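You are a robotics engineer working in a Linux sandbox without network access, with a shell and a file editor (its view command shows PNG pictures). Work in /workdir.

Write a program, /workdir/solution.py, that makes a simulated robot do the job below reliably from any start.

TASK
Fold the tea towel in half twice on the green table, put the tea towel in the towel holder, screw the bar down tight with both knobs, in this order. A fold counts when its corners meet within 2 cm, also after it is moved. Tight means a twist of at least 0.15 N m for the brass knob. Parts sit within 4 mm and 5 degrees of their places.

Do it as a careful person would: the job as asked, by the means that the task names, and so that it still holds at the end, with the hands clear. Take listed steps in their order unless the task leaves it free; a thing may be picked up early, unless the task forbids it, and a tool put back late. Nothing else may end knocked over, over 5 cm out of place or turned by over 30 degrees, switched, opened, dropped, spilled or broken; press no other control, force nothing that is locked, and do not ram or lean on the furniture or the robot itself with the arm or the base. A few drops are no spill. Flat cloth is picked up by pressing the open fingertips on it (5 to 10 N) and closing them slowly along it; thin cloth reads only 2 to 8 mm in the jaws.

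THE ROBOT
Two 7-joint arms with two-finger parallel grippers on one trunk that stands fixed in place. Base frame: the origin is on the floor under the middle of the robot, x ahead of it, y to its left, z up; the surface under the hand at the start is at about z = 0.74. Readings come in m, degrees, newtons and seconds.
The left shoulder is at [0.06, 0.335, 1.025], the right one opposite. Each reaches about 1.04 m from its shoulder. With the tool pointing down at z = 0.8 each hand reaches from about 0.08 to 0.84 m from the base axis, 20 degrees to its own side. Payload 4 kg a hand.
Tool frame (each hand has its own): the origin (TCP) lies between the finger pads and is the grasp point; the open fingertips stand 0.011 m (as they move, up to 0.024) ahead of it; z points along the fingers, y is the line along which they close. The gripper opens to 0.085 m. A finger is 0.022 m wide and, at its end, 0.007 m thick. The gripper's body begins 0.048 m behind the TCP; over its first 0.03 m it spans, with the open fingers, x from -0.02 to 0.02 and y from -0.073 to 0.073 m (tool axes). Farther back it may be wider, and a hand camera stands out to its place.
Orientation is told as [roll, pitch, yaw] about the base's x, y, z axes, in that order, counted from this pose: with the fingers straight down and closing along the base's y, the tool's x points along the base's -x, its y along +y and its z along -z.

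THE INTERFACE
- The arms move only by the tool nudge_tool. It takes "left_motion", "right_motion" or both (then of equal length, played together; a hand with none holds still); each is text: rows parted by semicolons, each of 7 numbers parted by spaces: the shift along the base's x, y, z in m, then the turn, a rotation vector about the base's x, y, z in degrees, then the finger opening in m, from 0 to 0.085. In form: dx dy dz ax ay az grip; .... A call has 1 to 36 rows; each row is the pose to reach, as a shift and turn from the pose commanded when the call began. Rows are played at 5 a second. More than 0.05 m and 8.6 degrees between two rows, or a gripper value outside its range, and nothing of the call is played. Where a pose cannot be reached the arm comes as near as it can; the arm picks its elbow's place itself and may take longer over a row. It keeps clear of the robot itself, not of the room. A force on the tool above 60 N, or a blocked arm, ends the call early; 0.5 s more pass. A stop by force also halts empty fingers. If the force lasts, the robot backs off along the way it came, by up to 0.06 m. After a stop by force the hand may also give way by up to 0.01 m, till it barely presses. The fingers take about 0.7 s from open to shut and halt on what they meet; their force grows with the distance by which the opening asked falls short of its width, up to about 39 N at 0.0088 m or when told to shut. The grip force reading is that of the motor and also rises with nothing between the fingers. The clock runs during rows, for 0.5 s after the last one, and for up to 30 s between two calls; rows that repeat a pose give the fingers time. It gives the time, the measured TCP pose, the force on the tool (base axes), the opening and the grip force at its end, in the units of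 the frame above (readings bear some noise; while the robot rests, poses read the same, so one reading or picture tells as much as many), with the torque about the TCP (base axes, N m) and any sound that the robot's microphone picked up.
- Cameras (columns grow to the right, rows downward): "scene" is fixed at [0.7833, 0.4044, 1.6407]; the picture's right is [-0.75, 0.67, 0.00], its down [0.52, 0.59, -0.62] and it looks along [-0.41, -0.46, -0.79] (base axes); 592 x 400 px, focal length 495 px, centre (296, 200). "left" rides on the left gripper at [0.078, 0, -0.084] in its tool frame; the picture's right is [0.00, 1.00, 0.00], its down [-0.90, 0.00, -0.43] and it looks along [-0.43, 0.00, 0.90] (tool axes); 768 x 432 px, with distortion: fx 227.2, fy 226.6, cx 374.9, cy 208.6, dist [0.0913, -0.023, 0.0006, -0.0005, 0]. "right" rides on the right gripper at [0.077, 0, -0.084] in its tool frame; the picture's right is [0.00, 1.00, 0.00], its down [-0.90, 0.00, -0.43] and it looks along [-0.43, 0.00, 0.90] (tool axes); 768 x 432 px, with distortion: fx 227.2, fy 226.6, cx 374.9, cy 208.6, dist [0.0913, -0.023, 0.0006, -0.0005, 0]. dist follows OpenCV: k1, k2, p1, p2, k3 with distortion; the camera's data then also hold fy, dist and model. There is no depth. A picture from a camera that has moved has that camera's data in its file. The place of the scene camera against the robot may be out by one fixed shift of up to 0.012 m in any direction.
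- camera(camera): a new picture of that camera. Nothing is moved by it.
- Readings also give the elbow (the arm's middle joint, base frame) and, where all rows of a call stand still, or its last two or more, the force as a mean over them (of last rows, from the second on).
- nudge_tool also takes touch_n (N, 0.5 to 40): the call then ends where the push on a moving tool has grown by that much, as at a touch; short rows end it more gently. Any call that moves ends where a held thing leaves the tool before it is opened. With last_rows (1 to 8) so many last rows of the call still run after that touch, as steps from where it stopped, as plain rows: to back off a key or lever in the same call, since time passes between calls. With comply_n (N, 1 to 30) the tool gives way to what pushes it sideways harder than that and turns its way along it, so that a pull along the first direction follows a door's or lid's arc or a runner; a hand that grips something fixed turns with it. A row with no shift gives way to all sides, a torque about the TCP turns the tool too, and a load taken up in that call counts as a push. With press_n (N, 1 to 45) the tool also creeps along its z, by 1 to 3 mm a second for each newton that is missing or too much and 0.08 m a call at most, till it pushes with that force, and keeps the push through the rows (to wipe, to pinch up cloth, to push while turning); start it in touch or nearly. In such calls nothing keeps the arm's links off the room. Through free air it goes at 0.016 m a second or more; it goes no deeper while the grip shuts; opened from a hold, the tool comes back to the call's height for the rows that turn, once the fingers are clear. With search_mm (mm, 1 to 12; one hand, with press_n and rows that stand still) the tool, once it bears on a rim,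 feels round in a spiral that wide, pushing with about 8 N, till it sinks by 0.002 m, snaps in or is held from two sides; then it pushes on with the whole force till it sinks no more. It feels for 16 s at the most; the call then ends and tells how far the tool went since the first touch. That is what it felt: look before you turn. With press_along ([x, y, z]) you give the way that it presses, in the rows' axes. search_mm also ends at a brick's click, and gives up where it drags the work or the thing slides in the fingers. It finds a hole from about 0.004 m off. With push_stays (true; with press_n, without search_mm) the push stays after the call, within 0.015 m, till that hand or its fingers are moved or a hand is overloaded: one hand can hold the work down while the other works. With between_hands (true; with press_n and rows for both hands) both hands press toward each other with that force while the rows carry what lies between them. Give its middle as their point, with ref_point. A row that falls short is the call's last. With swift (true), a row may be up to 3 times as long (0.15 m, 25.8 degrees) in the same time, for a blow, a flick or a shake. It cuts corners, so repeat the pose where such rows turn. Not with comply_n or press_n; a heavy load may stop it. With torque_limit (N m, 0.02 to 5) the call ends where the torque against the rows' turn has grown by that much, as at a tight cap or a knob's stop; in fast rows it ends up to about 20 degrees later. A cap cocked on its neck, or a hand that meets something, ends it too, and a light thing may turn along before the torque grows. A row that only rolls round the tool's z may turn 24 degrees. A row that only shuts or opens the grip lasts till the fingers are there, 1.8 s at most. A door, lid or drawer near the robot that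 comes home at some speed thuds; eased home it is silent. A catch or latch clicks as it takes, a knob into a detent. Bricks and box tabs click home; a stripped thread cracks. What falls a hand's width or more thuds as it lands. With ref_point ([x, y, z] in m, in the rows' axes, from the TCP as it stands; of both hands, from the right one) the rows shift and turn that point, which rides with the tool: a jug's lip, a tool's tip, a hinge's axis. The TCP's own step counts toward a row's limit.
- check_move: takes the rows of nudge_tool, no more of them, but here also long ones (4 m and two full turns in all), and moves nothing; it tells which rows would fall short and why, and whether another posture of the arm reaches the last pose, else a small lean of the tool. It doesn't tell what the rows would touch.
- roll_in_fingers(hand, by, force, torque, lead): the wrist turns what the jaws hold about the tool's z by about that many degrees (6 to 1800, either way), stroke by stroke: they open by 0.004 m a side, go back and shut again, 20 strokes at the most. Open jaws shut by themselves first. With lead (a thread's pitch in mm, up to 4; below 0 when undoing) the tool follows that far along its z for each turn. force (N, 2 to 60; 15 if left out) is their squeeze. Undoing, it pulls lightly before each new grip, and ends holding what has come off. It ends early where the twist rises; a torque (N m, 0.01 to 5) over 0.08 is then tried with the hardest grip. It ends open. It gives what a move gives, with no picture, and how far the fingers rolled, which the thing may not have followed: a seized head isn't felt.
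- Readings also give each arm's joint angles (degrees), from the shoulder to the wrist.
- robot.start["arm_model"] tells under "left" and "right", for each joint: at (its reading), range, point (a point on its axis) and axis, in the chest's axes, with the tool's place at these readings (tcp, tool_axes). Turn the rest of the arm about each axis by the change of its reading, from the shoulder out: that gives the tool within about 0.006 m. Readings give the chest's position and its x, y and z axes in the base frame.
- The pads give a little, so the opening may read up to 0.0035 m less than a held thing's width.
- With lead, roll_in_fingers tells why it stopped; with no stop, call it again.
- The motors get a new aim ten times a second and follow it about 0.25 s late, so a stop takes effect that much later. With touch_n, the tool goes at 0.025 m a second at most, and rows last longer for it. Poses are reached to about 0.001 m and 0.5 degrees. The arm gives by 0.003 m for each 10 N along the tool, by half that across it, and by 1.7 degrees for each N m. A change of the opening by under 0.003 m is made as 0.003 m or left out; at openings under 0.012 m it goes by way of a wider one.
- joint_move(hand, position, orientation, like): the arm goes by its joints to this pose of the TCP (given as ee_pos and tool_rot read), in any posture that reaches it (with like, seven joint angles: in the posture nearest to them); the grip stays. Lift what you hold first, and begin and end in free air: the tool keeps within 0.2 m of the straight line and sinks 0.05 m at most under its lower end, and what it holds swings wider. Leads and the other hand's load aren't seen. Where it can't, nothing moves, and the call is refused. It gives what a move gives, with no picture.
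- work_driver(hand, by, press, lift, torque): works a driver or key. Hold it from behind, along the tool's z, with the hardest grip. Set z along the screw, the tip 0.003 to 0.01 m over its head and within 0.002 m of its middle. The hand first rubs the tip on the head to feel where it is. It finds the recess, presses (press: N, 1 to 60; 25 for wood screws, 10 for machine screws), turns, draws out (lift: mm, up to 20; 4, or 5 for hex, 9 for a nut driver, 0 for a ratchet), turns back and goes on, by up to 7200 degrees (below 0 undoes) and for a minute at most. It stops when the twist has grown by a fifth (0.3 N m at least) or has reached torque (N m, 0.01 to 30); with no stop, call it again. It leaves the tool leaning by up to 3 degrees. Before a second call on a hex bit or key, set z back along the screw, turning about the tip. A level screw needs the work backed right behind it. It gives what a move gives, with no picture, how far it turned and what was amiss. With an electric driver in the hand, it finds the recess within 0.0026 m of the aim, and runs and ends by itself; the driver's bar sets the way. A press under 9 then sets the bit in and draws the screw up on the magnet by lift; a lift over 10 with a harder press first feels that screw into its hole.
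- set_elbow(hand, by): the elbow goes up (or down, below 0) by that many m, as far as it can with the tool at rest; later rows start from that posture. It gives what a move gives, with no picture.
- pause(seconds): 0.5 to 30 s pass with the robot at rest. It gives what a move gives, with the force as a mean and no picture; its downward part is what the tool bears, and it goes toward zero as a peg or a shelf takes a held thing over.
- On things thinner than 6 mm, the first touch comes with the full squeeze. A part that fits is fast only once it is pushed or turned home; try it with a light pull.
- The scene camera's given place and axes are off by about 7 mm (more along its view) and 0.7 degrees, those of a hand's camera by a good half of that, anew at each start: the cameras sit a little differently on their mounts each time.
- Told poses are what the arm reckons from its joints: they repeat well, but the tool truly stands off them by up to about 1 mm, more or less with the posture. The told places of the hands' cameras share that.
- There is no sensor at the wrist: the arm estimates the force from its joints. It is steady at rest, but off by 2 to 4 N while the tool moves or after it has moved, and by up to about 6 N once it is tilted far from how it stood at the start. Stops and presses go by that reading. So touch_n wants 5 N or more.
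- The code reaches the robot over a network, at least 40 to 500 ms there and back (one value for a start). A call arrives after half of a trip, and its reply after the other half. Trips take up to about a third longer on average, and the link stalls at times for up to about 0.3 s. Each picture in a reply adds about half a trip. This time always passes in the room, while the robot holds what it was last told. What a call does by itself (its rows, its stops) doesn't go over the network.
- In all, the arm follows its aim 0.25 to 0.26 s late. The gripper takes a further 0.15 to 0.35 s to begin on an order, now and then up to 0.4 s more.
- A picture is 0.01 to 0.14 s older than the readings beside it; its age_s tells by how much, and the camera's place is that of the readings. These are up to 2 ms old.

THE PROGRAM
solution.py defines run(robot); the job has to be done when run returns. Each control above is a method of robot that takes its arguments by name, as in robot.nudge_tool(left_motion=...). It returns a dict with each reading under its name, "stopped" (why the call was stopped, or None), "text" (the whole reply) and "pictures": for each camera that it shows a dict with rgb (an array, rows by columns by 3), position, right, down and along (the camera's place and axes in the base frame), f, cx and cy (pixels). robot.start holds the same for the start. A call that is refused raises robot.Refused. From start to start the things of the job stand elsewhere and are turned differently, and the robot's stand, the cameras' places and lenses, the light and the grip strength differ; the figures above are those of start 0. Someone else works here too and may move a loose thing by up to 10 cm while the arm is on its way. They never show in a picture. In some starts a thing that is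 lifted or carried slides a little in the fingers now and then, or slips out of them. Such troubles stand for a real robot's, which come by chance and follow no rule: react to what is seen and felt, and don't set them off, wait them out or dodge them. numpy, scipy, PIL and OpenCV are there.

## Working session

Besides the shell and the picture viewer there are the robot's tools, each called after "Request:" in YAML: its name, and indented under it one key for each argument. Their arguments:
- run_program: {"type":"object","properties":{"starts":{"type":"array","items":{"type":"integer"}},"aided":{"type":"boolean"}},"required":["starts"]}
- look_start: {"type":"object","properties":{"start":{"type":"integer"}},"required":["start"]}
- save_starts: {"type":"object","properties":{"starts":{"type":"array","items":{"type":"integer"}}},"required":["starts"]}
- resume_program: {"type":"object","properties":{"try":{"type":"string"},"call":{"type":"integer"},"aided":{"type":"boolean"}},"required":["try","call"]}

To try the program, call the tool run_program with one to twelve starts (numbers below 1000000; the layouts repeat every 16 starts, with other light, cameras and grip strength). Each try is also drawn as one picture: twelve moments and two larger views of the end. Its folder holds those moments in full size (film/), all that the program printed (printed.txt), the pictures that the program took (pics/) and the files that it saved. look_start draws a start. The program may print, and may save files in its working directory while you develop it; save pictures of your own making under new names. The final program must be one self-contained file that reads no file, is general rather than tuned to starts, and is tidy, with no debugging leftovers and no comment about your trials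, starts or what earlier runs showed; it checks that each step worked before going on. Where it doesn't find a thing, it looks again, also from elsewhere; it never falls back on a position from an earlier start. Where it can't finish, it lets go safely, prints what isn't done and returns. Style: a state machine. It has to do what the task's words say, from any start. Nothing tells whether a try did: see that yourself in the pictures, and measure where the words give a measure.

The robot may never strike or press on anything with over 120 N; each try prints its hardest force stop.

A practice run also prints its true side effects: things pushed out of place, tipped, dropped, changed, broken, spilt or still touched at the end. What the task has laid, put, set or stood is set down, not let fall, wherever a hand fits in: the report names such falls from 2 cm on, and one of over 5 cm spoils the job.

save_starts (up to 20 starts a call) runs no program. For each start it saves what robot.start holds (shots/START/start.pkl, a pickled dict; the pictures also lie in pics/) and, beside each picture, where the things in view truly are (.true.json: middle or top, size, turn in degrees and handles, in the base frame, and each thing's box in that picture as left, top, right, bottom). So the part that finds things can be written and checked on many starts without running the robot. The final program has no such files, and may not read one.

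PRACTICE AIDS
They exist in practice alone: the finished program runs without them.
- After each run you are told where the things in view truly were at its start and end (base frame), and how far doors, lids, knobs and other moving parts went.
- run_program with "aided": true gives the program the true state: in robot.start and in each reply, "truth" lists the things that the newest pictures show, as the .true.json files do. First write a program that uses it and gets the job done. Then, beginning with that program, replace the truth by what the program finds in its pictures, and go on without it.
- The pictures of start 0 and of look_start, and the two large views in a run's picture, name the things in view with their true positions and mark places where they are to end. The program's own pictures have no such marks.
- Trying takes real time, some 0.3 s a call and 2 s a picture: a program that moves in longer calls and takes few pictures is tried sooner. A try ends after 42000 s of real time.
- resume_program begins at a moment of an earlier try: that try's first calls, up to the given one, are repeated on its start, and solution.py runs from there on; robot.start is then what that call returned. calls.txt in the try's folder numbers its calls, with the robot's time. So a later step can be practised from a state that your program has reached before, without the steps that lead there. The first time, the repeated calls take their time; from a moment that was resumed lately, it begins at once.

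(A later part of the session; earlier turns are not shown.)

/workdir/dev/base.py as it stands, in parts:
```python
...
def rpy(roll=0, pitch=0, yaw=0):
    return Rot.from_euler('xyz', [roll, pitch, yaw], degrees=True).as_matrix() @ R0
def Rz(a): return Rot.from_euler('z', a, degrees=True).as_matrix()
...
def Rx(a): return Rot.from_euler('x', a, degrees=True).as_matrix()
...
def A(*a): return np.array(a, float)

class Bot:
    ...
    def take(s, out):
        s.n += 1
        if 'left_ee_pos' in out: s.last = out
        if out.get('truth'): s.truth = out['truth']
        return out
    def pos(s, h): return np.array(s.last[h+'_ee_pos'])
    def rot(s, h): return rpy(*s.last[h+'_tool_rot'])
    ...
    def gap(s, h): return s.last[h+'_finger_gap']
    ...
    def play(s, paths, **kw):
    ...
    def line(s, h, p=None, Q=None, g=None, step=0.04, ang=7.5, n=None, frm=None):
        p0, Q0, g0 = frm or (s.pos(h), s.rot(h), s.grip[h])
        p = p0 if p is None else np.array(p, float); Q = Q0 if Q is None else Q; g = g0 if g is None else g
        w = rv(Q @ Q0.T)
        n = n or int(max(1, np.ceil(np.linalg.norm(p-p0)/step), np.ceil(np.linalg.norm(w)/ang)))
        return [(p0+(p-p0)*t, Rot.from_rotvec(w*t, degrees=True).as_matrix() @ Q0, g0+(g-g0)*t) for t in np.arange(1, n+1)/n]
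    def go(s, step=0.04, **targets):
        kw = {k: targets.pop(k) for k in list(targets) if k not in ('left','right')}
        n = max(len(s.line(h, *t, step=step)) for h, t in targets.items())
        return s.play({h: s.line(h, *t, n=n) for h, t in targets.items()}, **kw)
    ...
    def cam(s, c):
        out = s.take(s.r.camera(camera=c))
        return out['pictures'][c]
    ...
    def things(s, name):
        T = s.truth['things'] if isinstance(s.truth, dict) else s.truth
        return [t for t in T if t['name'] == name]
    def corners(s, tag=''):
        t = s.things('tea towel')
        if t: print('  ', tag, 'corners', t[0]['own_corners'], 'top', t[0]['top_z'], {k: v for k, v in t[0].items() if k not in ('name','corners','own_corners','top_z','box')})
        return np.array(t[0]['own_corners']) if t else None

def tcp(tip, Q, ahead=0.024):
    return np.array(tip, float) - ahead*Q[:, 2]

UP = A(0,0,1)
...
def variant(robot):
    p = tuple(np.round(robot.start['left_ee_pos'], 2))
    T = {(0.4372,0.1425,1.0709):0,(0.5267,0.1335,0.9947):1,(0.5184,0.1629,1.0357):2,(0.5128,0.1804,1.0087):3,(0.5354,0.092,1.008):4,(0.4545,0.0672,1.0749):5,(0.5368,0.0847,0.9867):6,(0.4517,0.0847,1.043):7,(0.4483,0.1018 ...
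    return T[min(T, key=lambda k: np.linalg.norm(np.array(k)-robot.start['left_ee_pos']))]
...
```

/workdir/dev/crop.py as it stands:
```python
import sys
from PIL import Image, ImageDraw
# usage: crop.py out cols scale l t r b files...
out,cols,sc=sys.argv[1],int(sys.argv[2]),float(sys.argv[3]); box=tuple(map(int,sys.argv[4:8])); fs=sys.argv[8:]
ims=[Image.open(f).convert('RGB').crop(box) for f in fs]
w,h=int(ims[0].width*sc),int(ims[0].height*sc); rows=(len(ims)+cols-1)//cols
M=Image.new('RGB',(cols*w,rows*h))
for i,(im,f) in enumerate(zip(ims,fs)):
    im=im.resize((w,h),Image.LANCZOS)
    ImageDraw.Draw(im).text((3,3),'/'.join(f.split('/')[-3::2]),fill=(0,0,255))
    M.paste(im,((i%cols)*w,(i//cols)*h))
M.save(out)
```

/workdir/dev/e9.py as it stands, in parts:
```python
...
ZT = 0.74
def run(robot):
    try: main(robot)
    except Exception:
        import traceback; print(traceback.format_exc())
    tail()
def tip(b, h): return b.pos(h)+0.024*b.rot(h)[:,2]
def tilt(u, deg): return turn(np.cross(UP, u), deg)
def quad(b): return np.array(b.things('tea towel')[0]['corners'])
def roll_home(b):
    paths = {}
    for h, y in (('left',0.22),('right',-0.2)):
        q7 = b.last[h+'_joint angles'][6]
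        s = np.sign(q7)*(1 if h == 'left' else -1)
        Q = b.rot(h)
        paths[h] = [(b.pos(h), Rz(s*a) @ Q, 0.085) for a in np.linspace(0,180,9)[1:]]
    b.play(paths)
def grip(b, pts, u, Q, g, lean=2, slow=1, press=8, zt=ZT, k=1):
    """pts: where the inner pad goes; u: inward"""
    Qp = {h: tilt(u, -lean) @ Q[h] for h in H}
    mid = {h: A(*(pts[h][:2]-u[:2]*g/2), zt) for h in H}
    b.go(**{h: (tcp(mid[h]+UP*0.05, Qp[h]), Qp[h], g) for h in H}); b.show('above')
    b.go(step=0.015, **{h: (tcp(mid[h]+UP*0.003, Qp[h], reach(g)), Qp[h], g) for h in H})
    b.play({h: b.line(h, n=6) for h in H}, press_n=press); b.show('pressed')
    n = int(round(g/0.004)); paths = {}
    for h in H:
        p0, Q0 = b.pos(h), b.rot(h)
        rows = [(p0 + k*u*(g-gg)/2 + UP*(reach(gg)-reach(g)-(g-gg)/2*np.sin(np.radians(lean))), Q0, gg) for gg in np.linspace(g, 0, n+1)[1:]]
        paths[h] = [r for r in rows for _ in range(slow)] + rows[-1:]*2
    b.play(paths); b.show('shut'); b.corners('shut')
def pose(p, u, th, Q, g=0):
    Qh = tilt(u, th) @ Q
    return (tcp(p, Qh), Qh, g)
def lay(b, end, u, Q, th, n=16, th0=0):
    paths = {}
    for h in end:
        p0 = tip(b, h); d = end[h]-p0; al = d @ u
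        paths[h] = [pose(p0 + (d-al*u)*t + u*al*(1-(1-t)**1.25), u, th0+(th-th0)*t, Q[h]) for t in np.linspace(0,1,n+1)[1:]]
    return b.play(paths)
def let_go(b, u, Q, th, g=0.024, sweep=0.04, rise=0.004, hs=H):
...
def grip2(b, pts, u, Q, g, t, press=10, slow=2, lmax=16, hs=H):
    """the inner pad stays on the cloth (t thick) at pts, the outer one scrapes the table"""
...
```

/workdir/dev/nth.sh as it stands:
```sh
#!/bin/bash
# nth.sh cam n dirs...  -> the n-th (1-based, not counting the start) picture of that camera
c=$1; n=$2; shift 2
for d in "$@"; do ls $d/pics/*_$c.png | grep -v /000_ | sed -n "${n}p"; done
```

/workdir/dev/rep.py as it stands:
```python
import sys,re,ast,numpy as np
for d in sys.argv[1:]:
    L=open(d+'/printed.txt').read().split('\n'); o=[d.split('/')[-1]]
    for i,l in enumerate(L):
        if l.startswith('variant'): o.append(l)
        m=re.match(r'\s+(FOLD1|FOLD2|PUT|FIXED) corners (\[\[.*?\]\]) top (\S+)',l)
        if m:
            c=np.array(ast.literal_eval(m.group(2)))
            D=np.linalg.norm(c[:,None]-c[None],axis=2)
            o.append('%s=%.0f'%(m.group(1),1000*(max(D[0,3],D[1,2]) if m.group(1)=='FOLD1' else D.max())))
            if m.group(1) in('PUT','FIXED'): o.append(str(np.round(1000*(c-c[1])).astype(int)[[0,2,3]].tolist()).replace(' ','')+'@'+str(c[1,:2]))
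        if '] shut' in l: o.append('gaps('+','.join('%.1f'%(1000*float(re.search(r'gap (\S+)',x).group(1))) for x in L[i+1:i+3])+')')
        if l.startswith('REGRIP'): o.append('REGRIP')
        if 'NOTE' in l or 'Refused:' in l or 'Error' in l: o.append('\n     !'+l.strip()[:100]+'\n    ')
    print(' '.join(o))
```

```bash
cd /workdir; python3 dev/rep.py runs/010_start{0,1,2,4,5,6,7,8,9,10,11,12} | cut -c1-330
```

```text
010_start0 variant 0 3 0.035 16 0.5 F gaps(2.4,2.4) FOLD1=11 gaps(7.2,6.7) FOLD2=9 gaps(85.1,7.2) PUT=32 [[3,-31,6],[3,-4,2],[3,-1,8]]@[ 0.609 -0.173] FIXED=32 [[3,-31,6],[3,-4,2],[3,-1,8]]@[ 0.609 -0.173] FIXED=32 [[3,-31,6],[3,-4,2],[3,-1,8]]@[ 0.609 -0.173]
010_start1 variant 1 3 0.045 16 0.5 P gaps(2.4,2.4) FOLD1=12 gaps(8.4,4.0) FOLD2=15 gaps(85.2,12.0) PUT=31 [[-1,-26,5],[2,2,2],[2,5,9]]@[ 0.631 -0.176] FIXED=23 [[-2,-12,18],[2,2,2],[1,9,9]]@[ 0.631 -0.176] FIXED=16 [[3,-1,6],[2,2,2],[3,13,8]]@[ 0.631 -0.176]
010_start2 variant 2 3 0.06 16 0.5 F gaps(2.4,2.8) FOLD1=12 gaps(6.8,3.2) FOLD2=23 gaps(85.2,14.4) PUT=44 [[4,-44,5],[-1,-10,2],[0,-14,13]]@[ 0.597 -0.226] FIXED=18 [[-3,-9,8],[-7,3,1],[-8,8,12]]@[ 0.596 -0.225] FIXED=15 [[-9,2,9],[-6,3,1],[-7,9,10]]@[ 0.596 -0.225]
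010_start4 variant 4 5 0.035 16 0.3 P gaps(2.4,2.4) FOLD1=11 gaps(6.0,4.1) FOLD2=11 gaps(85.2,5.3) PUT=9 [[0,-5,7],[3,-2,1],[0,2,6]]@[ 0.6   -0.167]
010_start5 variant 5 5 0.035 16 0.7 F gaps(3.6,2.7) FOLD1=12 gaps(8.8,6.8) FOLD2=17 gaps(85.3,7.2) PUT=56 [[16,-52,13],[3,-1,1],[5,1,5]]@[ 0.633 -0.172] FIXED=56 [[16,-52,13],[3,-1,1],[5,1,5]]@[ 0.633 -0.172] FIXED=56 [[16,-52,13],[3,-1,1],[5,1,5]]@[ 0.633 -0.172]
010_start6 variant 6 5 0.035 16 0.5 P gaps(2.4,2.9) FOLD1=11 gaps(7.7,7.7) FOLD2=23 gaps(85.2,7.7) PUT=20 [[5,-10,17],[3,-1,1],[4,0,9]]@[ 0.617 -0.174] FIXED=10 [[3,-1,10],[2,3,2],[2,4,8]]@[ 0.617 -0.174]
010_start7 variant 7 8 0.04 30 0.5 F gaps(2.5,2.5) FOLD1=11 gaps(6.8,5.9) FOLD2=13 gaps(85.3,4.3) PUT=17 [[-7,-13,7],[2,-1,1],[-1,3,8]]@[ 0.605 -0.179] FIXED=15 [[3,-4,8],[4,5,2],[-1,10,8]]@[ 0.605 -0.18 ]
010_start8 variant 8 3 0.035 4 0.5 P gaps(2.3,2.3) FOLD1=10 gaps(6.9,3.6) FOLD2=12 gaps(85.1,11.9) PUT=38 [[18,-30,5],[2,-1,1],[0,3,10]]@[ 0.613 -0.172] FIXED=12 [[-2,5,6],[-1,3,1],[-5,9,6]]@[ 0.613 -0.172]
010_start9 variant 9 5 0.04 16 0.5 F gaps(2.3,2.3) FOLD1=12 gaps(7.5,6.8) FOLD2=9 gaps(85.3,3.1) PUT=38 [[13,-35,5],[5,-4,1],[1,0,9]]@[ 0.61  -0.172] FIXED=38 [[13,-35,5],[5,-4,1],[1,0,9]]@[ 0.61  -0.172] FIXED=38 [[13,-35,5],[5,-4,1],[1,0,9]]@[ 0.61  -0.172]
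010_start10 variant 10 5 0.05 16 0.5 P gaps(2.3,2.3) FOLD1=10 gaps(8.9,6.9) FOLD2=18 gaps(85.1,2.6) PUT=29 [[2,-28,5],[2,-4,1],[1,-1,8]]@[ 0.612 -0.174] FIXED=17 [[2,-6,5],[0,9,1],[-1,11,5]]@[ 0.611 -0.174] FIXED=13 [[0,2,6],[0,9,1],[-1,11,6]]@[ 0.611 -0.174]
010_start11 variant 11 12 0.035 40 0.5 F gaps(2.4,2.4) FOLD1=10 gaps(6.4,3.5) FOLD2=29 gaps(84.8,2.9) PUT=38 [[-3,-32,21],[2,-2,1],[-3,1,2]]@[ 0.623 -0.175] FIXED=35 [[-2,-30,18],[2,-2,1],[-3,1,2]]@[ 0.623 -0.175] FIXED=35 [[-2,-30,17],[2,-2,1],[-3,1,2]]@[ 0.623 -0.175]
010_start12 variant 12 5 0.035 16 0.15 F gaps(2.3,2.3) FOLD1=11 gaps(6.9,6.3) FOLD2=11 gaps(85.1,8.3) PUT=10 [[0,-7,7],[3,-1,1],[-2,3,8]]@[ 0.566 -0.18 ]
```

```bash
cd /workdir; for s in 2 5 6 10 11 1 4; do echo "== $s"; grep -E "(top2|laid2|FOLD2) corners" runs/010_start$s/printed.txt | sed -E 's/\{.*//; s/0\.([0-9])/.\1/g; s/, /,/g; s/corners //'; done; for s in 4 12 7; do grep -A1 "PUT corners" runs/010_start$s/printed.txt | tail -1; done; rm -f /tmp/m.png; R="runs/010_start2 runs/010_start6 runs/010_start11"; python3 dev/crop.py /tmp/m.png 3 1.3 200 30 570 300 $(dev/nth.sh left 1 $R) $(dev/nth.sh right 2 runs/010_start4 runs/010_start12 runs/010_start6)
```

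```text
== 2
   top2 [[.584,.045,.868],[.596,.191,.741],[.599,.189,.742],[.591,.044,.875]] top .891 
   laid2 [[.588,.15,.753],[.596,.194,.741],[.598,.193,.742],[.595,.152,.76]] top .775 
   FOLD2 [[.58,.19,.756],[.595,.196,.741],[.597,.195,.742],[.593,.197,.757]] top .764 
== 5
   top2 [[.593,.046,.862],[.595,.192,.741],[.598,.191,.742],[.594,.036,.872]] top .887 
   laid2 [[.595,.151,.752],[.594,.197,.741],[.598,.196,.742],[.597,.145,.763]] top .773 
   FOLD2 [[.597,.192,.757],[.594,.197,.741],[.598,.196,.742],[.6,.2,.747]] top .76 
== 6
   top2 [[.59,.043,.862],[.594,.187,.741],[.598,.185,.742],[.591,.032,.872]] top .888 
   laid2 [[.592,.145,.751],[.593,.189,.741],[.597,.188,.742],[.593,.139,.762]] top .771 
   FOLD2 [[.591,.202,.762],[.589,.211,.741],[.593,.209,.742],[.593,.214,.749]] top .762 
== 10
   top2 [[.588,.045,.863],[.593,.191,.741],[.595,.188,.742],[.59,.035,.872]] top .888 
   laid2 [[.588,.149,.75],[.592,.194,.741],[.595,.191,.742],[.591,.145,.759]] top .77 
   FOLD2 [[.592,.187,.758],[.592,.194,.741],[.595,.191,.742],[.594,.197,.749]] top .76 
== 11
   top2 [[.584,.043,.862],[.596,.184,.741],[.599,.183,.742],[.576,.041,.889]] top .889 
   laid2 [[.587,.141,.75],[.595,.186,.741],[.598,.185,.742],[.58,.149,.775]] top .775 
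   FOLD2 [[.581,.19,.765],[.589,.205,.741],[.592,.204,.742],[.586,.208,.745]] top .765 
== 1
   top2 [[.589,.044,.863],[.596,.191,.741],[.598,.189,.742],[.591,.032,.874]] top .888 
   laid2 [[.592,.15,.751],[.595,.194,.741],[.598,.193,.742],[.594,.143,.763]] top .773 
   FOLD2 [[.586,.192,.752],[.595,.194,.741],[.597,.193,.742],[.596,.198,.752]] top .762 
== 4
   top2 [[.588,.044,.865],[.592,.188,.741],[.594,.186,.742],[.59,.044,.871]] top .887 
   laid2 [[.587,.147,.75],[.592,.188,.741],[.594,.185,.742],[.589,.149,.756]] top .771 
   FOLD2 [[.587,.189,.749],[.592,.188,.741],[.594,.185,.742],[.591,.194,.748]] top .768 
[[0.39, -0.199, 0.749], [0.412, -0.347, 0.766], [0.622, -0.324, 0.751], [0.6, -0.165, 0.755]]
[[0.381, -0.247, 0.749], [0.416, -0.381, 0.782], [0.62, -0.329, 0.754], [0.564, -0.177, 0.757]]
[[0.391, -0.2, 0.749], [0.416, -0.357, 0.753], [0.612, -0.339, 0.749], [0.604, -0.176, 0.757]]
```

View /tmp/m.png

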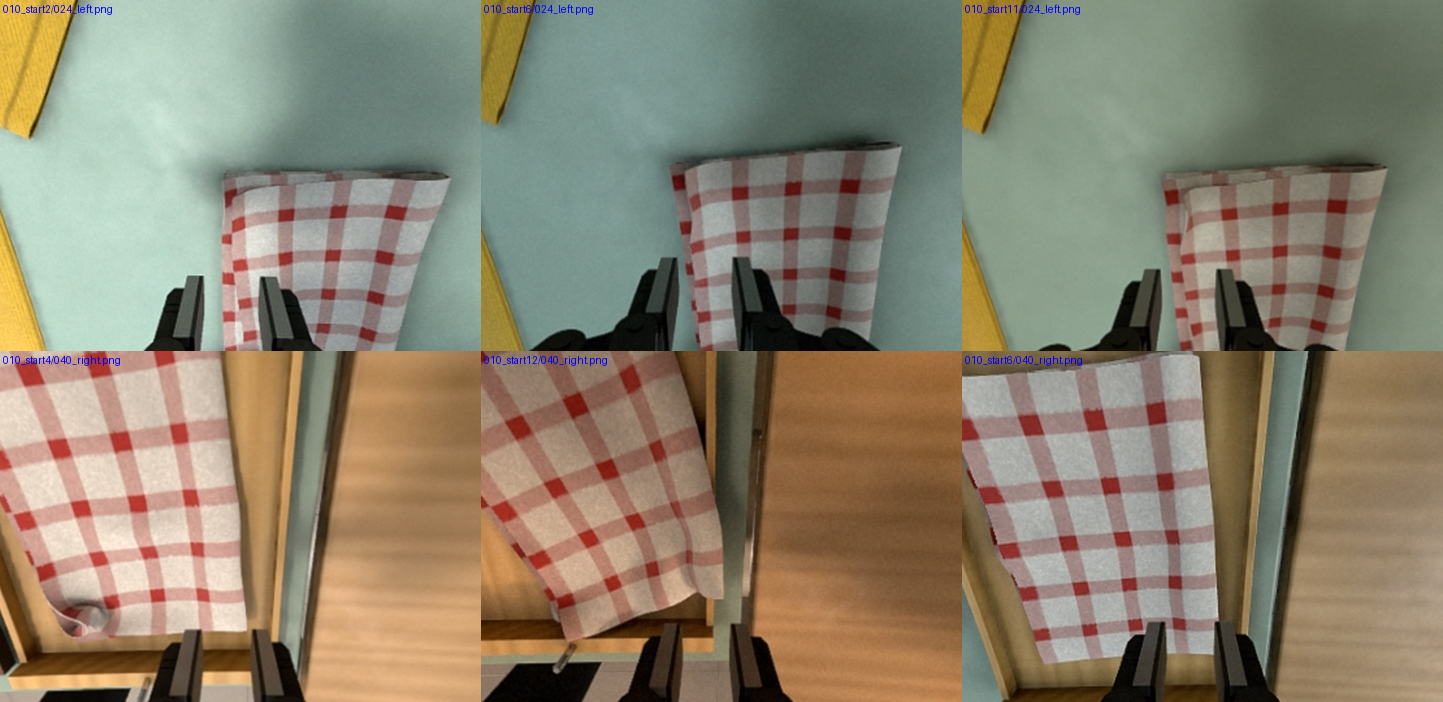

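```bash
cd /workdir/dev; python3 - <<'E'
s=open('e9.py').read()
head=s[:s.index('def grip(b')]
new='''
def note(b, o):
    b.take(o)
    for ln in o['text'].split('\\n'):
        if not (ln.startswith(('left_','right_','time_s','chest')) or 'joints allow' in ln): print('   NOTE', ln[:400])
def rs(b, tag):
    L = b.last; print('  ', tag, 't=%.0f' % L['time_s'], L['right_ee_pos'], L['right_tool_rot'], 'F', L['right_ft_force'], 'T', L['right_wrist_torque'], 'gap', L['right_finger_gap'], 'q7', L['right_joint angles'][6])
def tr(b, name):
    print('   TRUE', [(t['centre'], t['yaw'], t['tilt']) for t in b.things(name)])
def main(robot):
    b = Bot(robot); v = variant(robot); h = 'right'
    off, dyaw, koff, lead = {0:((0,0),0,(0,0),1.0),2:((0,.0015),0,(.002,0),0.8),4:((.003,0),0,(0,.004),1.25),7:((0,0),0.8,(.001,.001),1.0)}[v]
    print('variant', v, off, dyaw, koff, lead)
    print([l for l in robot.start['text'].split('\\n') if 'allow' in l], [j['range'] for j in robot.start['arm_model']['right']['joints']] if 'joints' in robot.start['arm_model']['right'] else list(robot.start['arm_model']['right'])[:9])
    bar = b.things('holder bar')[0]; knobs = [t['centre'] for t in b.things('brass knob')]
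    roll_home(b)
    Ql = Rx(-35) @ rpy(0,0,180)
    b.go(left=(A(0.50,0.02,0.93), Ql, 0.085))
    yaw = (bar['yaw']+90) % 180-90; Q = rpy(0,0,180+yaw); c = A(*bar['centre'][:2], 0.767)
    b.go(right=(c+UP*0.08, Q, 0.045)); b.go(step=0.02, right=(c, Q, 0.045))
    b.play({h: [(b.pos(h), b.rot(h), g) for g in (0.03,0.02,0,0)]}); rs(b, 'bar held'); tr(b, 'holder bar')
    b.go(step=0.02, right=(c+UP*0.09, Q, 0))
    Q = rpy(0,0,180+dyaw); c = A(0.515+off[0], -0.265+off[1], 0.805+0.027+0.008)
    b.go(right=(c+UP*0.01, Q, 0)); b.go(right=(c, Q, 0)); b.cam('left'); b.cam('right'); rs(b, 'over'); tr(b, 'holder bar')
    b.go(step=0.005, right=(c-UP*0.06, Q, 0), touch_n=7); rs(b, 'down'); tr(b, 'holder bar')
    if b.pos(h)[2] > 0.82:
        b.play({h: b.line(h, n=6)}, press_n=8, search_mm=5); rs(b, 'searched'); tr(b, 'holder bar')
        b.go(step=0.005, right=(b.pos(h)-UP*0.05, b.rot(h), 0), touch_n=7); rs(b, 'down'); tr(b, 'holder bar')
    b.play({h: [(b.pos(h), b.rot(h), g) for g in (0.03,0.04,0.04)]}); b.go(step=0.02, right=(b.pos(h)+UP*0.08, b.rot(h), 0.04)); b.cam('left'); b.cam('right'); tr(b, 'holder bar')
    for k, sx in zip(knobs, (0.373, 0.657)):
        Q = rpy(0,0,180); c = A(k[0], k[1], 0.767)
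        b.go(right=(A(k[0]-0.03, k[1], 0.87), Q, 0.04)); b.go(right=(c+UP*0.03, Q, 0.04)); b.go(step=0.015, right=(c, Q, 0.04))
        b.play({h: [(b.pos(h), b.rot(h), g) for g in (0.03,0.02,0,0)]}); rs(b, 'knob held'); tr(b, 'brass knob')
        b.go(step=0.02, right=(c+A(-0.02,0,0.09), Q, 0))
        c = A(sx+koff[0], -0.265+koff[1], 0.805+0.027+0.005)
        b.go(right=(c+UP*0.02, Q, 0)); b.go(right=(c, Q, 0)); b.cam('right'); rs(b, 'over'); tr(b, 'brass knob')
        b.go(step=0.004, right=(c-UP*0.025, Q, 0), touch_n=5); rs(b, 'down'); tr(b, 'brass knob')
        b.play({h: b.line(h, n=6)}, press_n=8, search_mm=6); rs(b, 'searched'); tr(b, 'brass knob')
        for i in range(6):
            o = robot.roll_in_fingers(hand=h, by=720 if i == 0 else 1800, force=15, torque=0.25, lead=lead); note(b, o); rs(b, 'rolled'); tr(b, 'brass knob')
            if 'tight' in o['text'] or 'twist' in o['text'] or o['stopped']: break
        b.go(step=0.02, right=(b.pos(h)+UP*0.07, b.rot(h), 0.04)); b.cam('right'); b.cam('left')
'''
open('e10.py','w').write(head+new)
E
cat base.py e10.py > ../solution.py; python3 -c "import ast;ast.parse(open('../solution.py').read())"
```

```text
(no output)
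```

Request:
run_program:
  starts: [0,2,4,7]
  aided: true

```text
start 0: the program ran to its end; ended at 436 s after 47 calls; force stops 0; side effects: none; picture: runs/011_start0/film.png
truly, at the start (base frame, m): tea towel middle [0.585, 0.08, 0.741], its own corners [[0.802, -0.074, 0.741], [0.804, 0.237, 0.741], [0.366, 0.238, 0.741], [0.367, -0.077, 0.742]], 99% lying open; green table top [0.675, 0.29, 0.74], turned 90.0 degrees; towel holder top [0.515, -0.265, 0.748], turned -180.0 degrees; holder bar middle [0.5, -0.097, 0.748], turned -179.0 degrees; brass knob middle [0.718, -0.122, 0.749], turned 95.0 degrees; brass knob middle [0.749, -0.182, 0.749], turned 97.0 degrees; towel holder middle [0.515, -0.265, 0.772], turned -180.0 degrees
truly, at the end (base frame, m): tea towel middle [0.585, 0.08, 0.741], its own corners [[0.802, -0.074, 0.741], [0.804, 0.237, 0.741], [0.366, 0.238, 0.741], [0.367, -0.077, 0.742]], 99% lying open; green table top [0.675, 0.29, 0.74], turned 90.0 degrees; towel holder top [0.514, -0.265, 0.748], turned -180.0 degrees; holder bar middle [0.514, -0.265, 0.786], turned -180.0 degrees; brass knob middle [0.372, -0.266, 0.803], turned 84.0 degrees; brass knob middle [0.656, -0.265, 0.803], turned 88.0 degrees; towel holder middle [0.514, -0.265, 0.772], turned -180.0 degrees

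start 2: the program ran to its end; ended at 306 s after 46 calls; force stops 0; side effects: none; picture: runs/011_start2/film.png
truly, at the start (base frame, m): tea towel middle [0.585, 0.08, 0.741], its own corners [[0.802, -0.074, 0.741], [0.804, 0.237, 0.741], [0.366, 0.238, 0.741], [0.367, -0.077, 0.742]], 99% lying open; green table top [0.675, 0.29, 0.74], turned 90.0 degrees; towel holder top [0.515, -0.265, 0.748], turned -180.0 degrees; holder bar middle [0.543, -0.095, 0.748], turned -180.0 degrees; brass knob middle [0.77, -0.172, 0.749], turned 67.0 degrees; brass knob middle [0.745, -0.125, 0.749], turned 75.0 degrees; towel holder middle [0.515, -0.265, 0.772], turned -180.0 degrees
truly, at the end (base frame, m): tea towel middle [0.585, 0.08, 0.741], its own corners [[0.802, -0.074, 0.741], [0.804, 0.237, 0.741], [0.366, 0.238, 0.741], [0.367, -0.077, 0.742]], 99% lying open; towel holder top [0.517, -0.26, 0.748], turned -178.0 degrees; holder bar middle [0.518, -0.259, 0.786], turned -178.0 degrees; brass knob middle [0.375, -0.264, 0.803], turned 59.0 degrees; brass knob middle [0.602, -0.285, 0.759], turned -178.0 degrees; towel holder middle [0.517, -0.26, 0.772], turned -178.0 degrees

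start 4: the program ran to its end; ended at 433 s after 49 calls; force stops 0; side effects: none; picture: runs/011_start4/film.png
truly, at the start (base frame, m): tea towel middle [0.585, 0.08, 0.741], its own corners [[0.802, -0.074, 0.741], [0.804, 0.237, 0.741], [0.366, 0.238, 0.741], [0.367, -0.077, 0.742]], 99% lying open; green table top [0.675, 0.29, 0.74], turned 90.0 degrees; towel holder top [0.515, -0.265, 0.748], turned -180.0 degrees; holder bar middle [0.514, -0.119, 0.748], turned -178.0 degrees; brass knob middle [0.726, -0.111, 0.749], turned 80.0 degrees; brass knob middle [0.754, -0.249, 0.749], turned 66.0 degrees; towel holder middle [0.515, -0.265, 0.772], turned -180.0 degrees
truly, at the end (base frame, m): tea towel middle [0.585, 0.08, 0.741], its own corners [[0.802, -0.074, 0.741], [0.804, 0.237, 0.741], [0.366, 0.238, 0.741], [0.367, -0.077, 0.742]], 99% lying open; green table top [0.675, 0.29, 0.74], turned 90.0 degrees; towel holder top [0.513, -0.265, 0.748], turned -180.0 degrees; holder bar middle [0.514, -0.264, 0.786], turned -180.0 degrees; brass knob middle [0.371, -0.265, 0.803], turned 64.0 degrees; brass knob middle [0.655, -0.265, 0.803], turned 58.0 degrees; towel holder middle [0.513, -0.265, 0.772], turned -180.0 degrees; filter leaflet middle [0.648, -0.15, 0.533], turned -90.0 degrees

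start 7: the program ran to its end; ended at 261 s after 47 calls; force stops 0; side effects: none; picture: runs/011_start7/film.png
truly, at the start (base frame, m): tea towel middle [0.585, 0.08, 0.741], its own corners [[0.802, -0.074, 0.741], [0.804, 0.237, 0.741], [0.366, 0.238, 0.741], [0.367, -0.077, 0.742]], 99% lying open; green table top [0.675, 0.29, 0.74], turned 90.0 degrees; towel holder top [0.515, -0.265, 0.748], turned -180.0 degrees; holder bar middle [0.5, -0.105, 0.748], turned -176.0 degrees; brass knob middle [0.695, -0.098, 0.749], turned 69.0 degrees; brass knob middle [0.712, -0.163, 0.749], turned 119.0 degrees; towel holder middle [0.515, -0.265, 0.772], turned -180.0 degrees
truly, at the end (base frame, m): tea towel middle [0.585, 0.08, 0.741], its own corners [[0.802, -0.074, 0.741], [0.804, 0.237, 0.741], [0.366, 0.238, 0.741], [0.367, -0.077, 0.742]], 99% lying open; green table top [0.675, 0.29, 0.74], turned 90.0 degrees; towel holder top [0.515, -0.264, 0.748], turned 180.0 degrees; holder bar middle [0.516, -0.265, 0.786], turned -180.0 degrees; brass knob middle [0.373, -0.264, 0.803], turned 61.0 degrees; brass knob middle [0.713, -0.217, 0.749], turned 115.0 degrees; towel holder middle [0.515, -0.264, 0.772], turned 180.0 degrees
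```

```bash
cd /workdir; sed -E 's/0\.([0-9])/.\1/g; s/, /,/g' runs/011_start0/printed.txt | cut -c1-420 | head -50
```

```text
variant 0 (0,0) 0 (0,0) 1.0
[] ['at','range','point','axis','slides','tcp','tool_axes']
   bar held t=13 [.4994,-.0964,.7668] [-.1,-.1,-179.0] F [.0,-.8,1.0] T [.25,.05,.09] gap .0221 q7 -76.0
   TRUE [([.5,-.096,.748],-179.0,0)]
   over t=17 [.5152,-.2646,.84] [-.3,.5,-179.9] F [-.3,-.9,.4] T [.26,-.09,.14] gap .0221 q7 -58.6
   TRUE [([.516,-.265,.822],-18.0,1)]
   NOTE stopped in row 10 (right hand): the force on the tool changed by as much as was asked; the commanded pose now lies on the row's line,as far along as the tool got
   STOP stopped in row 10 (right hand): the force on the tool changed by as much as was asked; the commanded pose now lies on the row's line,as far along as the tool got
   down t=20 [.5155,-.2648,.8045] [.1,.1,-179.9] F [.8,.4,2.2] T [.03,-.04,.09] gap .0221 q7 -6.6
   TRUE [([.516,-.265,.786],-18.0,0)]
   TRUE [([.516,-.265,.786],-18.0,0)]
   knob held t=33 [.7175,-.1217,.767] [.1,.0,179.8] F [.9,.0,.4] T [.22,.14,.09] gap .024 q7 -37.8
   TRUE [([.718,-.122,.749],95.0,0),([.749,-.182,.749],97.0,0)]
   over t=39 [.3731,-.2651,.8371] [-.2,.1,-179.7] F [-.1,.1,.2] T [.1,-.06,-.02] gap .024 q7 -74.9
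   TRUE [([.373,-.265,.819],96.0,0),([.749,-.182,.749],97.0,0)]
   NOTE stopped in row 4 (right hand): the force on the tool changed by as much as was asked; the commanded pose now lies on the row's line,as far along as the tool got
   STOP stopped in row 4 (right hand): the force on the tool changed by as much as was asked; the commanded pose now lies on the row's line,as far along as the tool got
   down t=41 [.3731,-.2654,.8272] [-.1,.1,-179.8] F [.1,.3,2.3] T [.16,.15,.2] gap .0237 q7 -76.0
   TRUE [([.373,-.265,.809],96.0,0),([.749,-.182,.749],97.0,0)]
   NOTE the right tool went since the first touch: [-.0004,-.0035,-.0005]
   NOTE stopped in row 6 (right hand): it sank and bears again,or is held from two sides; the commanded pose is now the measured one
   STOP stopped in row 6 (right hand): it sank and bears again,or is held from two sides; the commanded pose is now the measured one
   searched t=47 [.3728,-.2692,.8266] [-.7,.3,-179.6] F [.1,-2.8,.7] T [.01,.14,.04] gap .0237 q7 -74.8
   TRUE [([.373,-.269,.809],98.0,0),([.749,-.182,.749],97.0,0)]
   NOTE fingers rolled: 72.0
   NOTE strokes: 5
   rolled t=98 [.3712,-.2663,.824] [.1,-.7,.2] F [1.2,-1.0,.5] T [.23,.15,.04] gap .036 q7 -144.3
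   TRUE [([.372,-.266,.807],108.0,0),([.749,-.182,.749],97.0,0)]
   NOTE fingers rolled: 94.0
   NOTE strokes: 6
   rolled t=171 [.3718,-.266,.8206] [.3,-.4,-39.7] F [1.2,-.4,.7] T [.06,.25,-.04] gap .0347 q7 -174.2
   TRUE [([.372,-.266,.804],-112.0,0),([.749,-.182,.749],97.0,0)]
   NOTE fingers rolled: 523.0
   NOTE strokes: 5
   NOTE stopped: the twist at the wrist rose to the torque asked for
   rolled t=226 [.3713,-.2656,.8194] [-.1,-.8,12.4] F [.8,-.4,.8] T [.19,.17,-.06] gap .0347 q7 -132.3
   TRUE [([.372,-.266,.803],83.0,0),([.749,-.182,.749],97.0,0)]
   knob held t=239 [.7484,-.1826,.7665] [.1,.0,-179.7] F [1.2,-1.2,.2] T [.25,.15,.04] gap .0237 q7 -8.3
   TRUE [([.372,-.266,.803],83.0,0),([.749,-.183,.749],97.0,0)]
   over t=244 [.6577,-.2645,.8365] [-.5,.1,-179.7] F [-.8,.2,.0] T [-.08,.03,.02] gap .0237 q7 1.2
   TRUE [([.372,-.266,.803],83.0,0),([.658,-.264,.819],97.0,1)]
   NOTE stopped in row 4 (right hand): the force on the tool changed by as much as was asked; the commanded pose now lies on the row's line,as far along as the tool got
   STOP stopped in row 4 (right hand): the force on the tool changed by as much as was asked; the commanded pose now lies on the row's line,as far along as the tool got
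   down t=246 [.6568,-.2651,.8315] [-.4,.1,-179.7] F [.8,.3,1.7] T [.01,.16,.08] gap .0237 q7 1.3
   TRUE [([.372,-.266,.803],83.0,0),([.658,-.265,.814],97.0,1)]
   NOTE the right tool went since the first touch: [-.0027,.0003,-.0059]
   NOTE stopped in row 6 (right hand): it sank and bears again,or is held from two sides; the commanded pose is now the measured one
   STOP stopped in row 6 (right hand): it sank and bears again,or is held from two sides; the commanded pose is now the measured one
   searched t=251 [.6542,-.2648,.8256] [.0,.3,-179.9] F [1.9,-.9,1.9] T [.15,.22,.13] gap .0232 q7 .9
   TRUE [([.371,-.266,.803],84.0,0),([.655,-.265,.809],102.0,0)]
```

```bash
cd /workdir; f() { grep -v -E "STOP|the force on the tool changed" $1 | sed -E 's/0\.([0-9])/.\1/g; s/, /,/g; s/the commanded pose.*//; s/ T \[[^]]*\]//; s/ q7.*//' | cut -c1-150; }; f runs/011_start0/printed.txt | tail -16 | head -15; echo; f runs/011_start2/printed.txt | sed -n '5,16p;32,56p' | grep -v "^\.\.\."; echo; f runs/011_start7/printed.txt | sed -n '5,12p' ; f runs/011_start7/printed.txt | tail -18| grep -v "^\.\.\."; python3 -c "
import pickle;s=pickle.load(open('shots/0/start.pkl','rb'));print(s['arm_model']['right']['range'])"
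```

```text
   searched t=251 [.6542,-.2648,.8256] [.0,.3,-179.9] F [1.9,-.9,1.9] gap .0232
   TRUE [([.371,-.266,.803],84.0,0),([.655,-.265,.809],102.0,0)]
   NOTE fingers rolled: 72.0
   NOTE strokes: 5
   rolled t=300 [.656,-.265,.8234] [-.4,-.4,-.3] F [.3,-.8,-.3] gap .0347
   TRUE [([.371,-.266,.803],84.0,0),([.655,-.265,.807],107.0,0)]
   NOTE fingers rolled: 90.0
   NOTE strokes: 6
   rolled t=371 [.6553,-.2652,.8205] [-.5,.5,-.2] F [.6,-.9,1.6] gap .0347
   TRUE [([.371,-.266,.803],84.0,0),([.655,-.265,.804],-72.0,0)]
   NOTE fingers rolled: 552.0
   NOTE strokes: 6
   NOTE stopped: the twist at the wrist rose to the torque asked for
   rolled t=433 [.6558,-.2653,.8193] [.4,-.1,16.7] F [.0,-.2,.8] gap .0347
   TRUE [([.372,-.266,.803],84.0,0),([.656,-.265,.803],88.0,0)]

   over t=20 [.5152,-.2636,.8397] [.1,.2,18.0] F [-.6,.6,.6] gap .022
   TRUE [([.516,-.263,.821],-18.0,0)]
   down t=23 [.5148,-.2635,.8042] [.2,.2,179.9] F [-1.4,.4,1.9] gap .022
   TRUE [([.516,-.263,.786],-18.0,0)]
   TRUE [([.516,-.263,.786],-18.0,0)]
   knob held t=38 [.7706,-.1716,.767] [.0,.2,18.0] F [-.1,1.0,1.8] gap .0232
   TRUE [([.77,-.171,.749],68.0,0),([.745,-.125,.749],75.0,0)]
   over t=43 [.3749,-.2653,.8374] [-.1,-.1,18.0] F [-1.5,.1,-.3] gap .0232
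   TRUE [([.375,-.265,.82],68.0,0),([.745,-.125,.749],75.0,0)]
   down t=44 [.3756,-.2653,.8313] [-.1,-.1,18.0] F [-1.2,-.4,.5] gap .0232
   TRUE [([.375,-.265,.814],7.0,1),([.745,-.125,.749],75.0,0)]
   NOTE the right tool went since the first touch: [-.0032,-.0001,-.0052]
   NOTE fingers rolled: 1.0
   NOTE strokes: 2
   NOTE stopped: the twist at the wrist rose to the torque asked for
   rolled t=252 [.3718,-.2646,.8187] [.2,-.9,161.8] F [-1.3,2.3,1.6] gap .0364
   TRUE [([.372,-.265,.803],57.0,0),([.745,-.125,.749],75.0,0)]
   knob held t=266 [.7454,-.1251,.7668] [-.1,.1,-179.7] F [-.9,1.5,-.1] gap .0232
   TRUE [([.367,-.265,.803],57.0,0),([.745,-.125,.749],75.0,0)]
   over t=269 [.6594,-.2651,.8366] [-.1,.1,179.9] F [.3,.9,1.2] gap .0232
   TRUE [([.367,-.265,.803],57.0,0),([.659,-.265,.819],74.0,0)]
   down t=271 [.6593,-.2651,.8315] [.0,.1,179.9] F [-.5,2.9,2.0] gap .0232
   TRUE [([.367,-.265,.803],57.0,0),([.659,-.265,.814],74.0,0)]
   NOTE the right tool went since the first touch: [.0039,.0016,-.0053]
   NOTE stopped in row 6 (right hand): it sank and bears again,or is held from two sides; 
   searched t=277 [.663,-.2635,.8264] [.0,.2,18.0] F [-.9,2.2,.0] gap .0228
   TRUE [([.367,-.265,.803],57.0,0),([.663,-.263,.809],74.0,1)]
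   NOTE fingers rolled: 18.0
   NOTE strokes: 2
   NOTE stopped: the grip shut on nothing
   rolled t=305 [.6574,-.2565,.8257] [-.5,.5,179.8] F [-2.4,2.6,.7] gap .0056
   TRUE [([.375,-.264,.803],59.0,0),([.573,-.285,.759],2.0,90)]

   over t=15 [.5153,-.2656,.8395] [.5,.0,-178.8] F [.1,-1.0,.1] gap .022
   TRUE [([.515,-.265,.821],-179.0,1)]
   down t=18 [.5158,-.2653,.8243] [.3,-.1,-179.1] F [.1,-.9,1.0] gap .022
   TRUE [([.516,-.265,.806],-179.0,3)]
   NOTE the right tool went since the first touch: [.0009,-.0001,-.0204]
   NOTE stopped in row 6 (right hand): it sank and bears again,or is held from two sides; 
   searched t=23 [.5165,-.2653,.804] [.2,-1.3,-179.9] F [.4,-.5,.4] gap .022
   TRUE [([.516,-.265,.786],-18.0,0)]
   NOTE stopped: the twist at the wrist rose to the torque asked for
   rolled t=222 [.3724,-.2641,.8201] [-.6,.4,49.3] F [.2,.2,.7] gap .0347
   TRUE [([.373,-.264,.803],61.0,0),([.712,-.163,.749],119.0,0)]
   knob held t=234 [.7121,-.163,.7671] [.0,.0,-179.7] F [1.1,-.4,1.2] gap .0
   TRUE [([.373,-.264,.803],61.0,0),([.713,-.217,.749],115.0,0)]
   over t=238 [.658,-.2651,.8367] [.1,.0,-179.6] F [.5,-.3,-.1] gap .0
   TRUE [([.373,-.264,.803],61.0,0),([.713,-.217,.749],115.0,0)]
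   down t=240 [.6586,-.265,.8286] [.1,.0,179.9] F [.2,-1.3,1.0] gap .0
   TRUE [([.373,-.264,.803],61.0,0),([.713,-.217,.749],115.0,0)]
   NOTE the right tool went since the first touch: [.0009,.003,-.0001]
   searched t=257 [.6599,-.2619,.8287] [.3,.3,179.8] F [-.6,-2.9,7.9] gap .0
   TRUE [([.373,-.264,.803],61.0,0),([.713,-.217,.749],115.0,0)]
   NOTE fingers rolled: .0
   NOTE strokes: 0
   NOTE stopped: the jaws are shut,and hold nothing
   rolled t=259 [.6588,-.2616,.8287] [.1,.0,179.9] F [.1,-.9,1.2] gap .0
   TRUE [([.373,-.264,.803],61.0,0),([.713,-.217,.749],115.0,0)]
[[-175.0, 175.0], [-126.0, 126.0], [-175.0, 175.0], [2.0, 145.0], [-175.0, 175.0], [-117.0, 117.0], [-175.0, 175.0]]
```

```bash
cd /workdir/dev; python3 - <<'E'
s=open('e9.py').read()
head=s[:s.index('def main(robot):')].replace("    except Exception:\n        import traceback; print(traceback.format_exc())\n","    except Exception:\n        import traceback; print(traceback.format_exc())\n    pickle.dump(LOOKS, open('looks.pkl','wb'))\n")
new='''
LOOKS = []
def keep(b, tag, h, p):
    p = dict(p); p['png'] = cv2.imencode('.png', p.pop('rgb'))[1].tobytes()
    LOOKS.append(dict(tag=tag, hand=h, pic=p, truth=b.truth, pos={k: b.pos(k) for k in H}, rot={k: b.rot(k) for k in H}, gap={k: b.gap(k) for k in H}))
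def look(b, tag, hs=H):
    for h in hs: keep(b, tag, h, b.cam(h))
def dab(b, h, pts, Q, zt, stroke=None, press=4):
    for p in pts:
        m = A(p[0], p[1], zt)
        b.go(**{h: (tcp(m+UP*0.035, Q), Q, 0)}); b.go(step=0.012, **{h: (tcp(m+UP*0.002, Q), Q, 0)})
        if press: b.play({h: b.line(h, n=5)}, press_n=press)
        p0, Q0 = b.pos(h), b.rot(h); s = A(0,0,0) if stroke is None else stroke
        rows = [] if stroke is None else [(p0+s*f, Q0, 0) for f in np.linspace(0,1,9)[1:]]
        b.play({h: rows+[(p0+s+UP*z, Q0, 0) for z in (0.005,0.015,0.035)]}); b.corners('dab')
def main(robot):
    b = Bot(robot); v = variant(robot)
    d, d2, lean, slow, ins = 0.039, 0.04, 2.5, 1, 0.036
    i2, pat, fr, pre, d3 = {0:(.03,'pat',.3,8,.035),1:(.04,'pat',.3,12,.035),2:(.03,'hover',.35,8,.035),3:(.04,'hover',.35,5,.035),4:(.03,'pat2',.25,14,.035),5:(.04,'pat2',.3,8,.04),6:(.03,'pat',.3,8,.04),7:(.04,'hover',.3,8,.03),8:(.045,'pat',.35,8,.04),
       9:(.045,'hover',.25,10,.04),10:(.045,'pat2',.3,10,.035),11:(.04,'pat',.3,10,.035)}[v]
    print('variant', v, i2, pat, fr, pre, d3); print([ (k, robot.start[k]) for k in robot.start if 'allow' in k])
    for h in H: keep(b, 'start', h, robot.start['pictures'][h])
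    c = b.corners(); C = {'left': c[2], 'right': c[3]}; sg = {'left':1,'right':-1}
    S = {h: np.sign(b.last[h+'_joint angles'][6])*sg[h] for h in H}
    for k, (a0, a1, P) in enumerate(((0, 90, {'left': A(0.6,0.22,0.95), 'right': A(0.56,-0.12,0.95)}), (90, 180, {'left': A(0.55,0.16,0.9), 'right': A(0.55,-0.12,0.97)}))):
        b.play({h: [(b.pos(h)+(P[h]-b.pos(h))*t, rpy(0,0,S[h]*(a0+(a1-a0)*t)), 0.085) for t in np.linspace(0,1,13)[1:]] for h in H}); look(b, 'survey%d' % k)
    print([ (k, b.last[k]) for k in b.last if 'allow' in k])
    # fold 1
    u = A(1,0,0); Q = {h: rpy(0,0,180+90*sg[h]) for h in H}
    b.go(**{h: (A(C[h][0]+0.015, C[h][1]-ins*sg[h], 0.84), Q[h], 0.047) for h in H}); look(b, 'pre1')
    grip(b, {h: C[h]+A(d,-ins*sg[h],0) for h in H}, u, Q, d+0.008, lean, slow)
    p = {h: tip(b,h) for h in H}; sh = 0.035; xp = 0.342; th = 17
    o = b.play({h: [pose(A(p[h][0]+(xp-p[h][0])*t*t, p[h][1]+sh*min(1,1.5*t), ZT+0.2*t), u, 0, Q[h]) for t in np.linspace(0,1,13)[1:]] + [pose(A(xp+0.07*t, p[h][1]+sh, ZT+0.2), u, 0, Q[h]) for t in (0.25,0.5,0.75,1)] for h in H})
    look(b, 'top1'); c = b.corners('top')
    if o['stopped']: return
    far = {'left': c[1], 'right': c[0]}
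    lay(b, {h: A(far[h][0]-d+0.006, far[h][1]-ins*sg[h], ZT+0.008) for h in H}, u, Q, th); b.corners('laid')
    let_go(b, u, Q, th); look(b, 'fold1'); c = b.corners('FOLD1')
    q = quad(b); print(q.tolist())
    # fold 2
    xn, xf = q[:,0].min(), min(c[1][0], c[2][0]); Q = {h: rpy(0,0,180) for h in H}; i1 = 0.018
    yl = min(c[0][1], c[3][1]); u = A(0,1,0)
    b.go(left=(A(xf-i2,0.17,0.9), Q['left'], 0.085), right=(A(xn+i1,yl,0.87), Q['right'], 0.085)); look(b, 'pre2')
    grip2(b, {'left': A(xf-i2, yl, 0)+u*d2, 'right': A(xn+i1, yl, 0)+u*d2}, u, Q, d2+0.008, 0.0028, press=8, lmax=7)
    p = {h: tip(b,h) for h in H}; L = 0.1565-d2
    o = b.play({h: [pose(p[h]-u*0.02*t+UP*(L+0.012)*t, u, 0, Q[h]) for t in np.linspace(0,1,9)[1:]] + [pose(p[h]-u*0.02+u*0.07*t+UP*(L+0.012), u, 0, Q[h]) for t in np.linspace(0,1,5)[1:]] for h in H})
    look(b, 'top2'); c = b.corners('top2')
    if o['stopped']: return
    low = (c[1]+c[2])/2
    dx = low[0]-i2-p['left'][0]+0.002; th2 = 18
    lay(b, {h: A(p[h][0]+dx, low[1], ZT+0.011)-u*(d2-0.005) for h in H}, u, Q, th2, n=12); b.corners('laid2')
    let_go(b, u, Q, th2); look(b, 'fold2'); c = b.corners('FOLD2')
    b.go(right=(A(0.45,-0.2,0.95), Q['right'], 0.085)); look(b, 'holder', ('right',))
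    k = c[0]
    if pat == 'pat': dab(b, 'left', [k+A(-0.02,-0.022,0)], Q['left'], ZT+0.005)
    if pat == 'pat2': dab(b, 'left', [k+A(-0.012,-0.008,0)], Q['left'], ZT+0.005)
    if pat == 'hover': dab(b, 'left', [k+A(-0.018,-0.055,0)], Q['left'], ZT+0.006, stroke=A(0,0.065,0), press=0)
    b.go(left=(A(k[0]-0.078,k[1]-0.02,0.84), Q['left'], 0.085)); look(b, 'corner2', ('left',)); c = b.corners('FIXED')
    q = quad(b); print(q.tolist())
    # transfer
    xn, xf = q[:,0].min(), c[:,0].min()
    ui = A(0,1,0); u = -ui; h = 'right'; hs = (h,)
    X = xn+(xf-xn)*fr; ye = q[:,1].min(); Qr = Q[h]
    b.go(left=(A(0.6,0.28,0.92), Q['left'], 0.085), right=(A(X,ye,0.87), Qr, 0.085)); look(b, 'pre3')
    th3 = -grip2(b, {h: A(X, ye, 0)+ui*d3}, ui, Q, d3+0.012, 0.005, hs=hs, lmax=16)
    P = tip(b,h); dx = 0.515-(xn+xf)/2
    o = b.play({h: [pose(P+u*0.05*t+A(dx*t,0,0.055*t), u, th3+(30-th3)*t, Qr) for t in np.linspace(0,1,9)[1:]]})
    c = b.corners('top3')
    if o['stopped']: return
    def at(y, z, th, yaw): return pose(A(P[0]+dx, y, z), Rz(yaw) @ u, th, Rz(yaw) @ Qr)
    b.go(step=0.015, right=at(-0.2, 0.80, 30, -pre)); b.go(left=(A(0.55,0.08,0.95), Q['left'], 0.085)); look(b, 'over'); c = b.corners('over'); print(quad(b).tolist())
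    ye = -0.2 + (-0.186-c[1:,1].mean())
    b.go(step=0.01, right=at(ye+0.02, 0.772, 25, -pre)); look(b, 'nearly'); c = b.corners('nearly'); print(quad(b).tolist())
    ye = ye+0.02 + min(0, -0.187-c[1:,1].mean())
    b.go(step=0.008, right=at(ye, 0.766, 25, -pre)); b.corners('laid3')
    let_go(b, Rz(-pre) @ u, {h: Rz(-pre) @ Qr}, 25, g=0.02, sweep=0.008, rise=0.008, hs=hs); c = b.corners('PUT')
    print(quad(b).tolist())
    b.go(left=(A(0.45,0.25,0.97), Q['left'], 0.085), right=(A(0.48,-0.265,0.93), Qr, 0.085)); look(b, 'put', hs)
    b.go(right=(A(c[1][0]-0.078,c[1][1]-0.02,0.86), Qr, 0.085)); look(b, 'corner3', hs)
    b.go(right=(A(0.657-0.077,-0.265,0.865), Qr, 0.085)); look(b, 'studfar', hs)
    b.go(right=(A(0.373-0.06,-0.265,0.865), Qr, 0.085)); look(b, 'studnear', hs)
'''
open('e11.py','w').write(head+new)
E
cat base.py e11.py > ../solution.py; python3 -c "import ast;ast.parse(open('../solution.py').read())"
```

```text
(no output)
```

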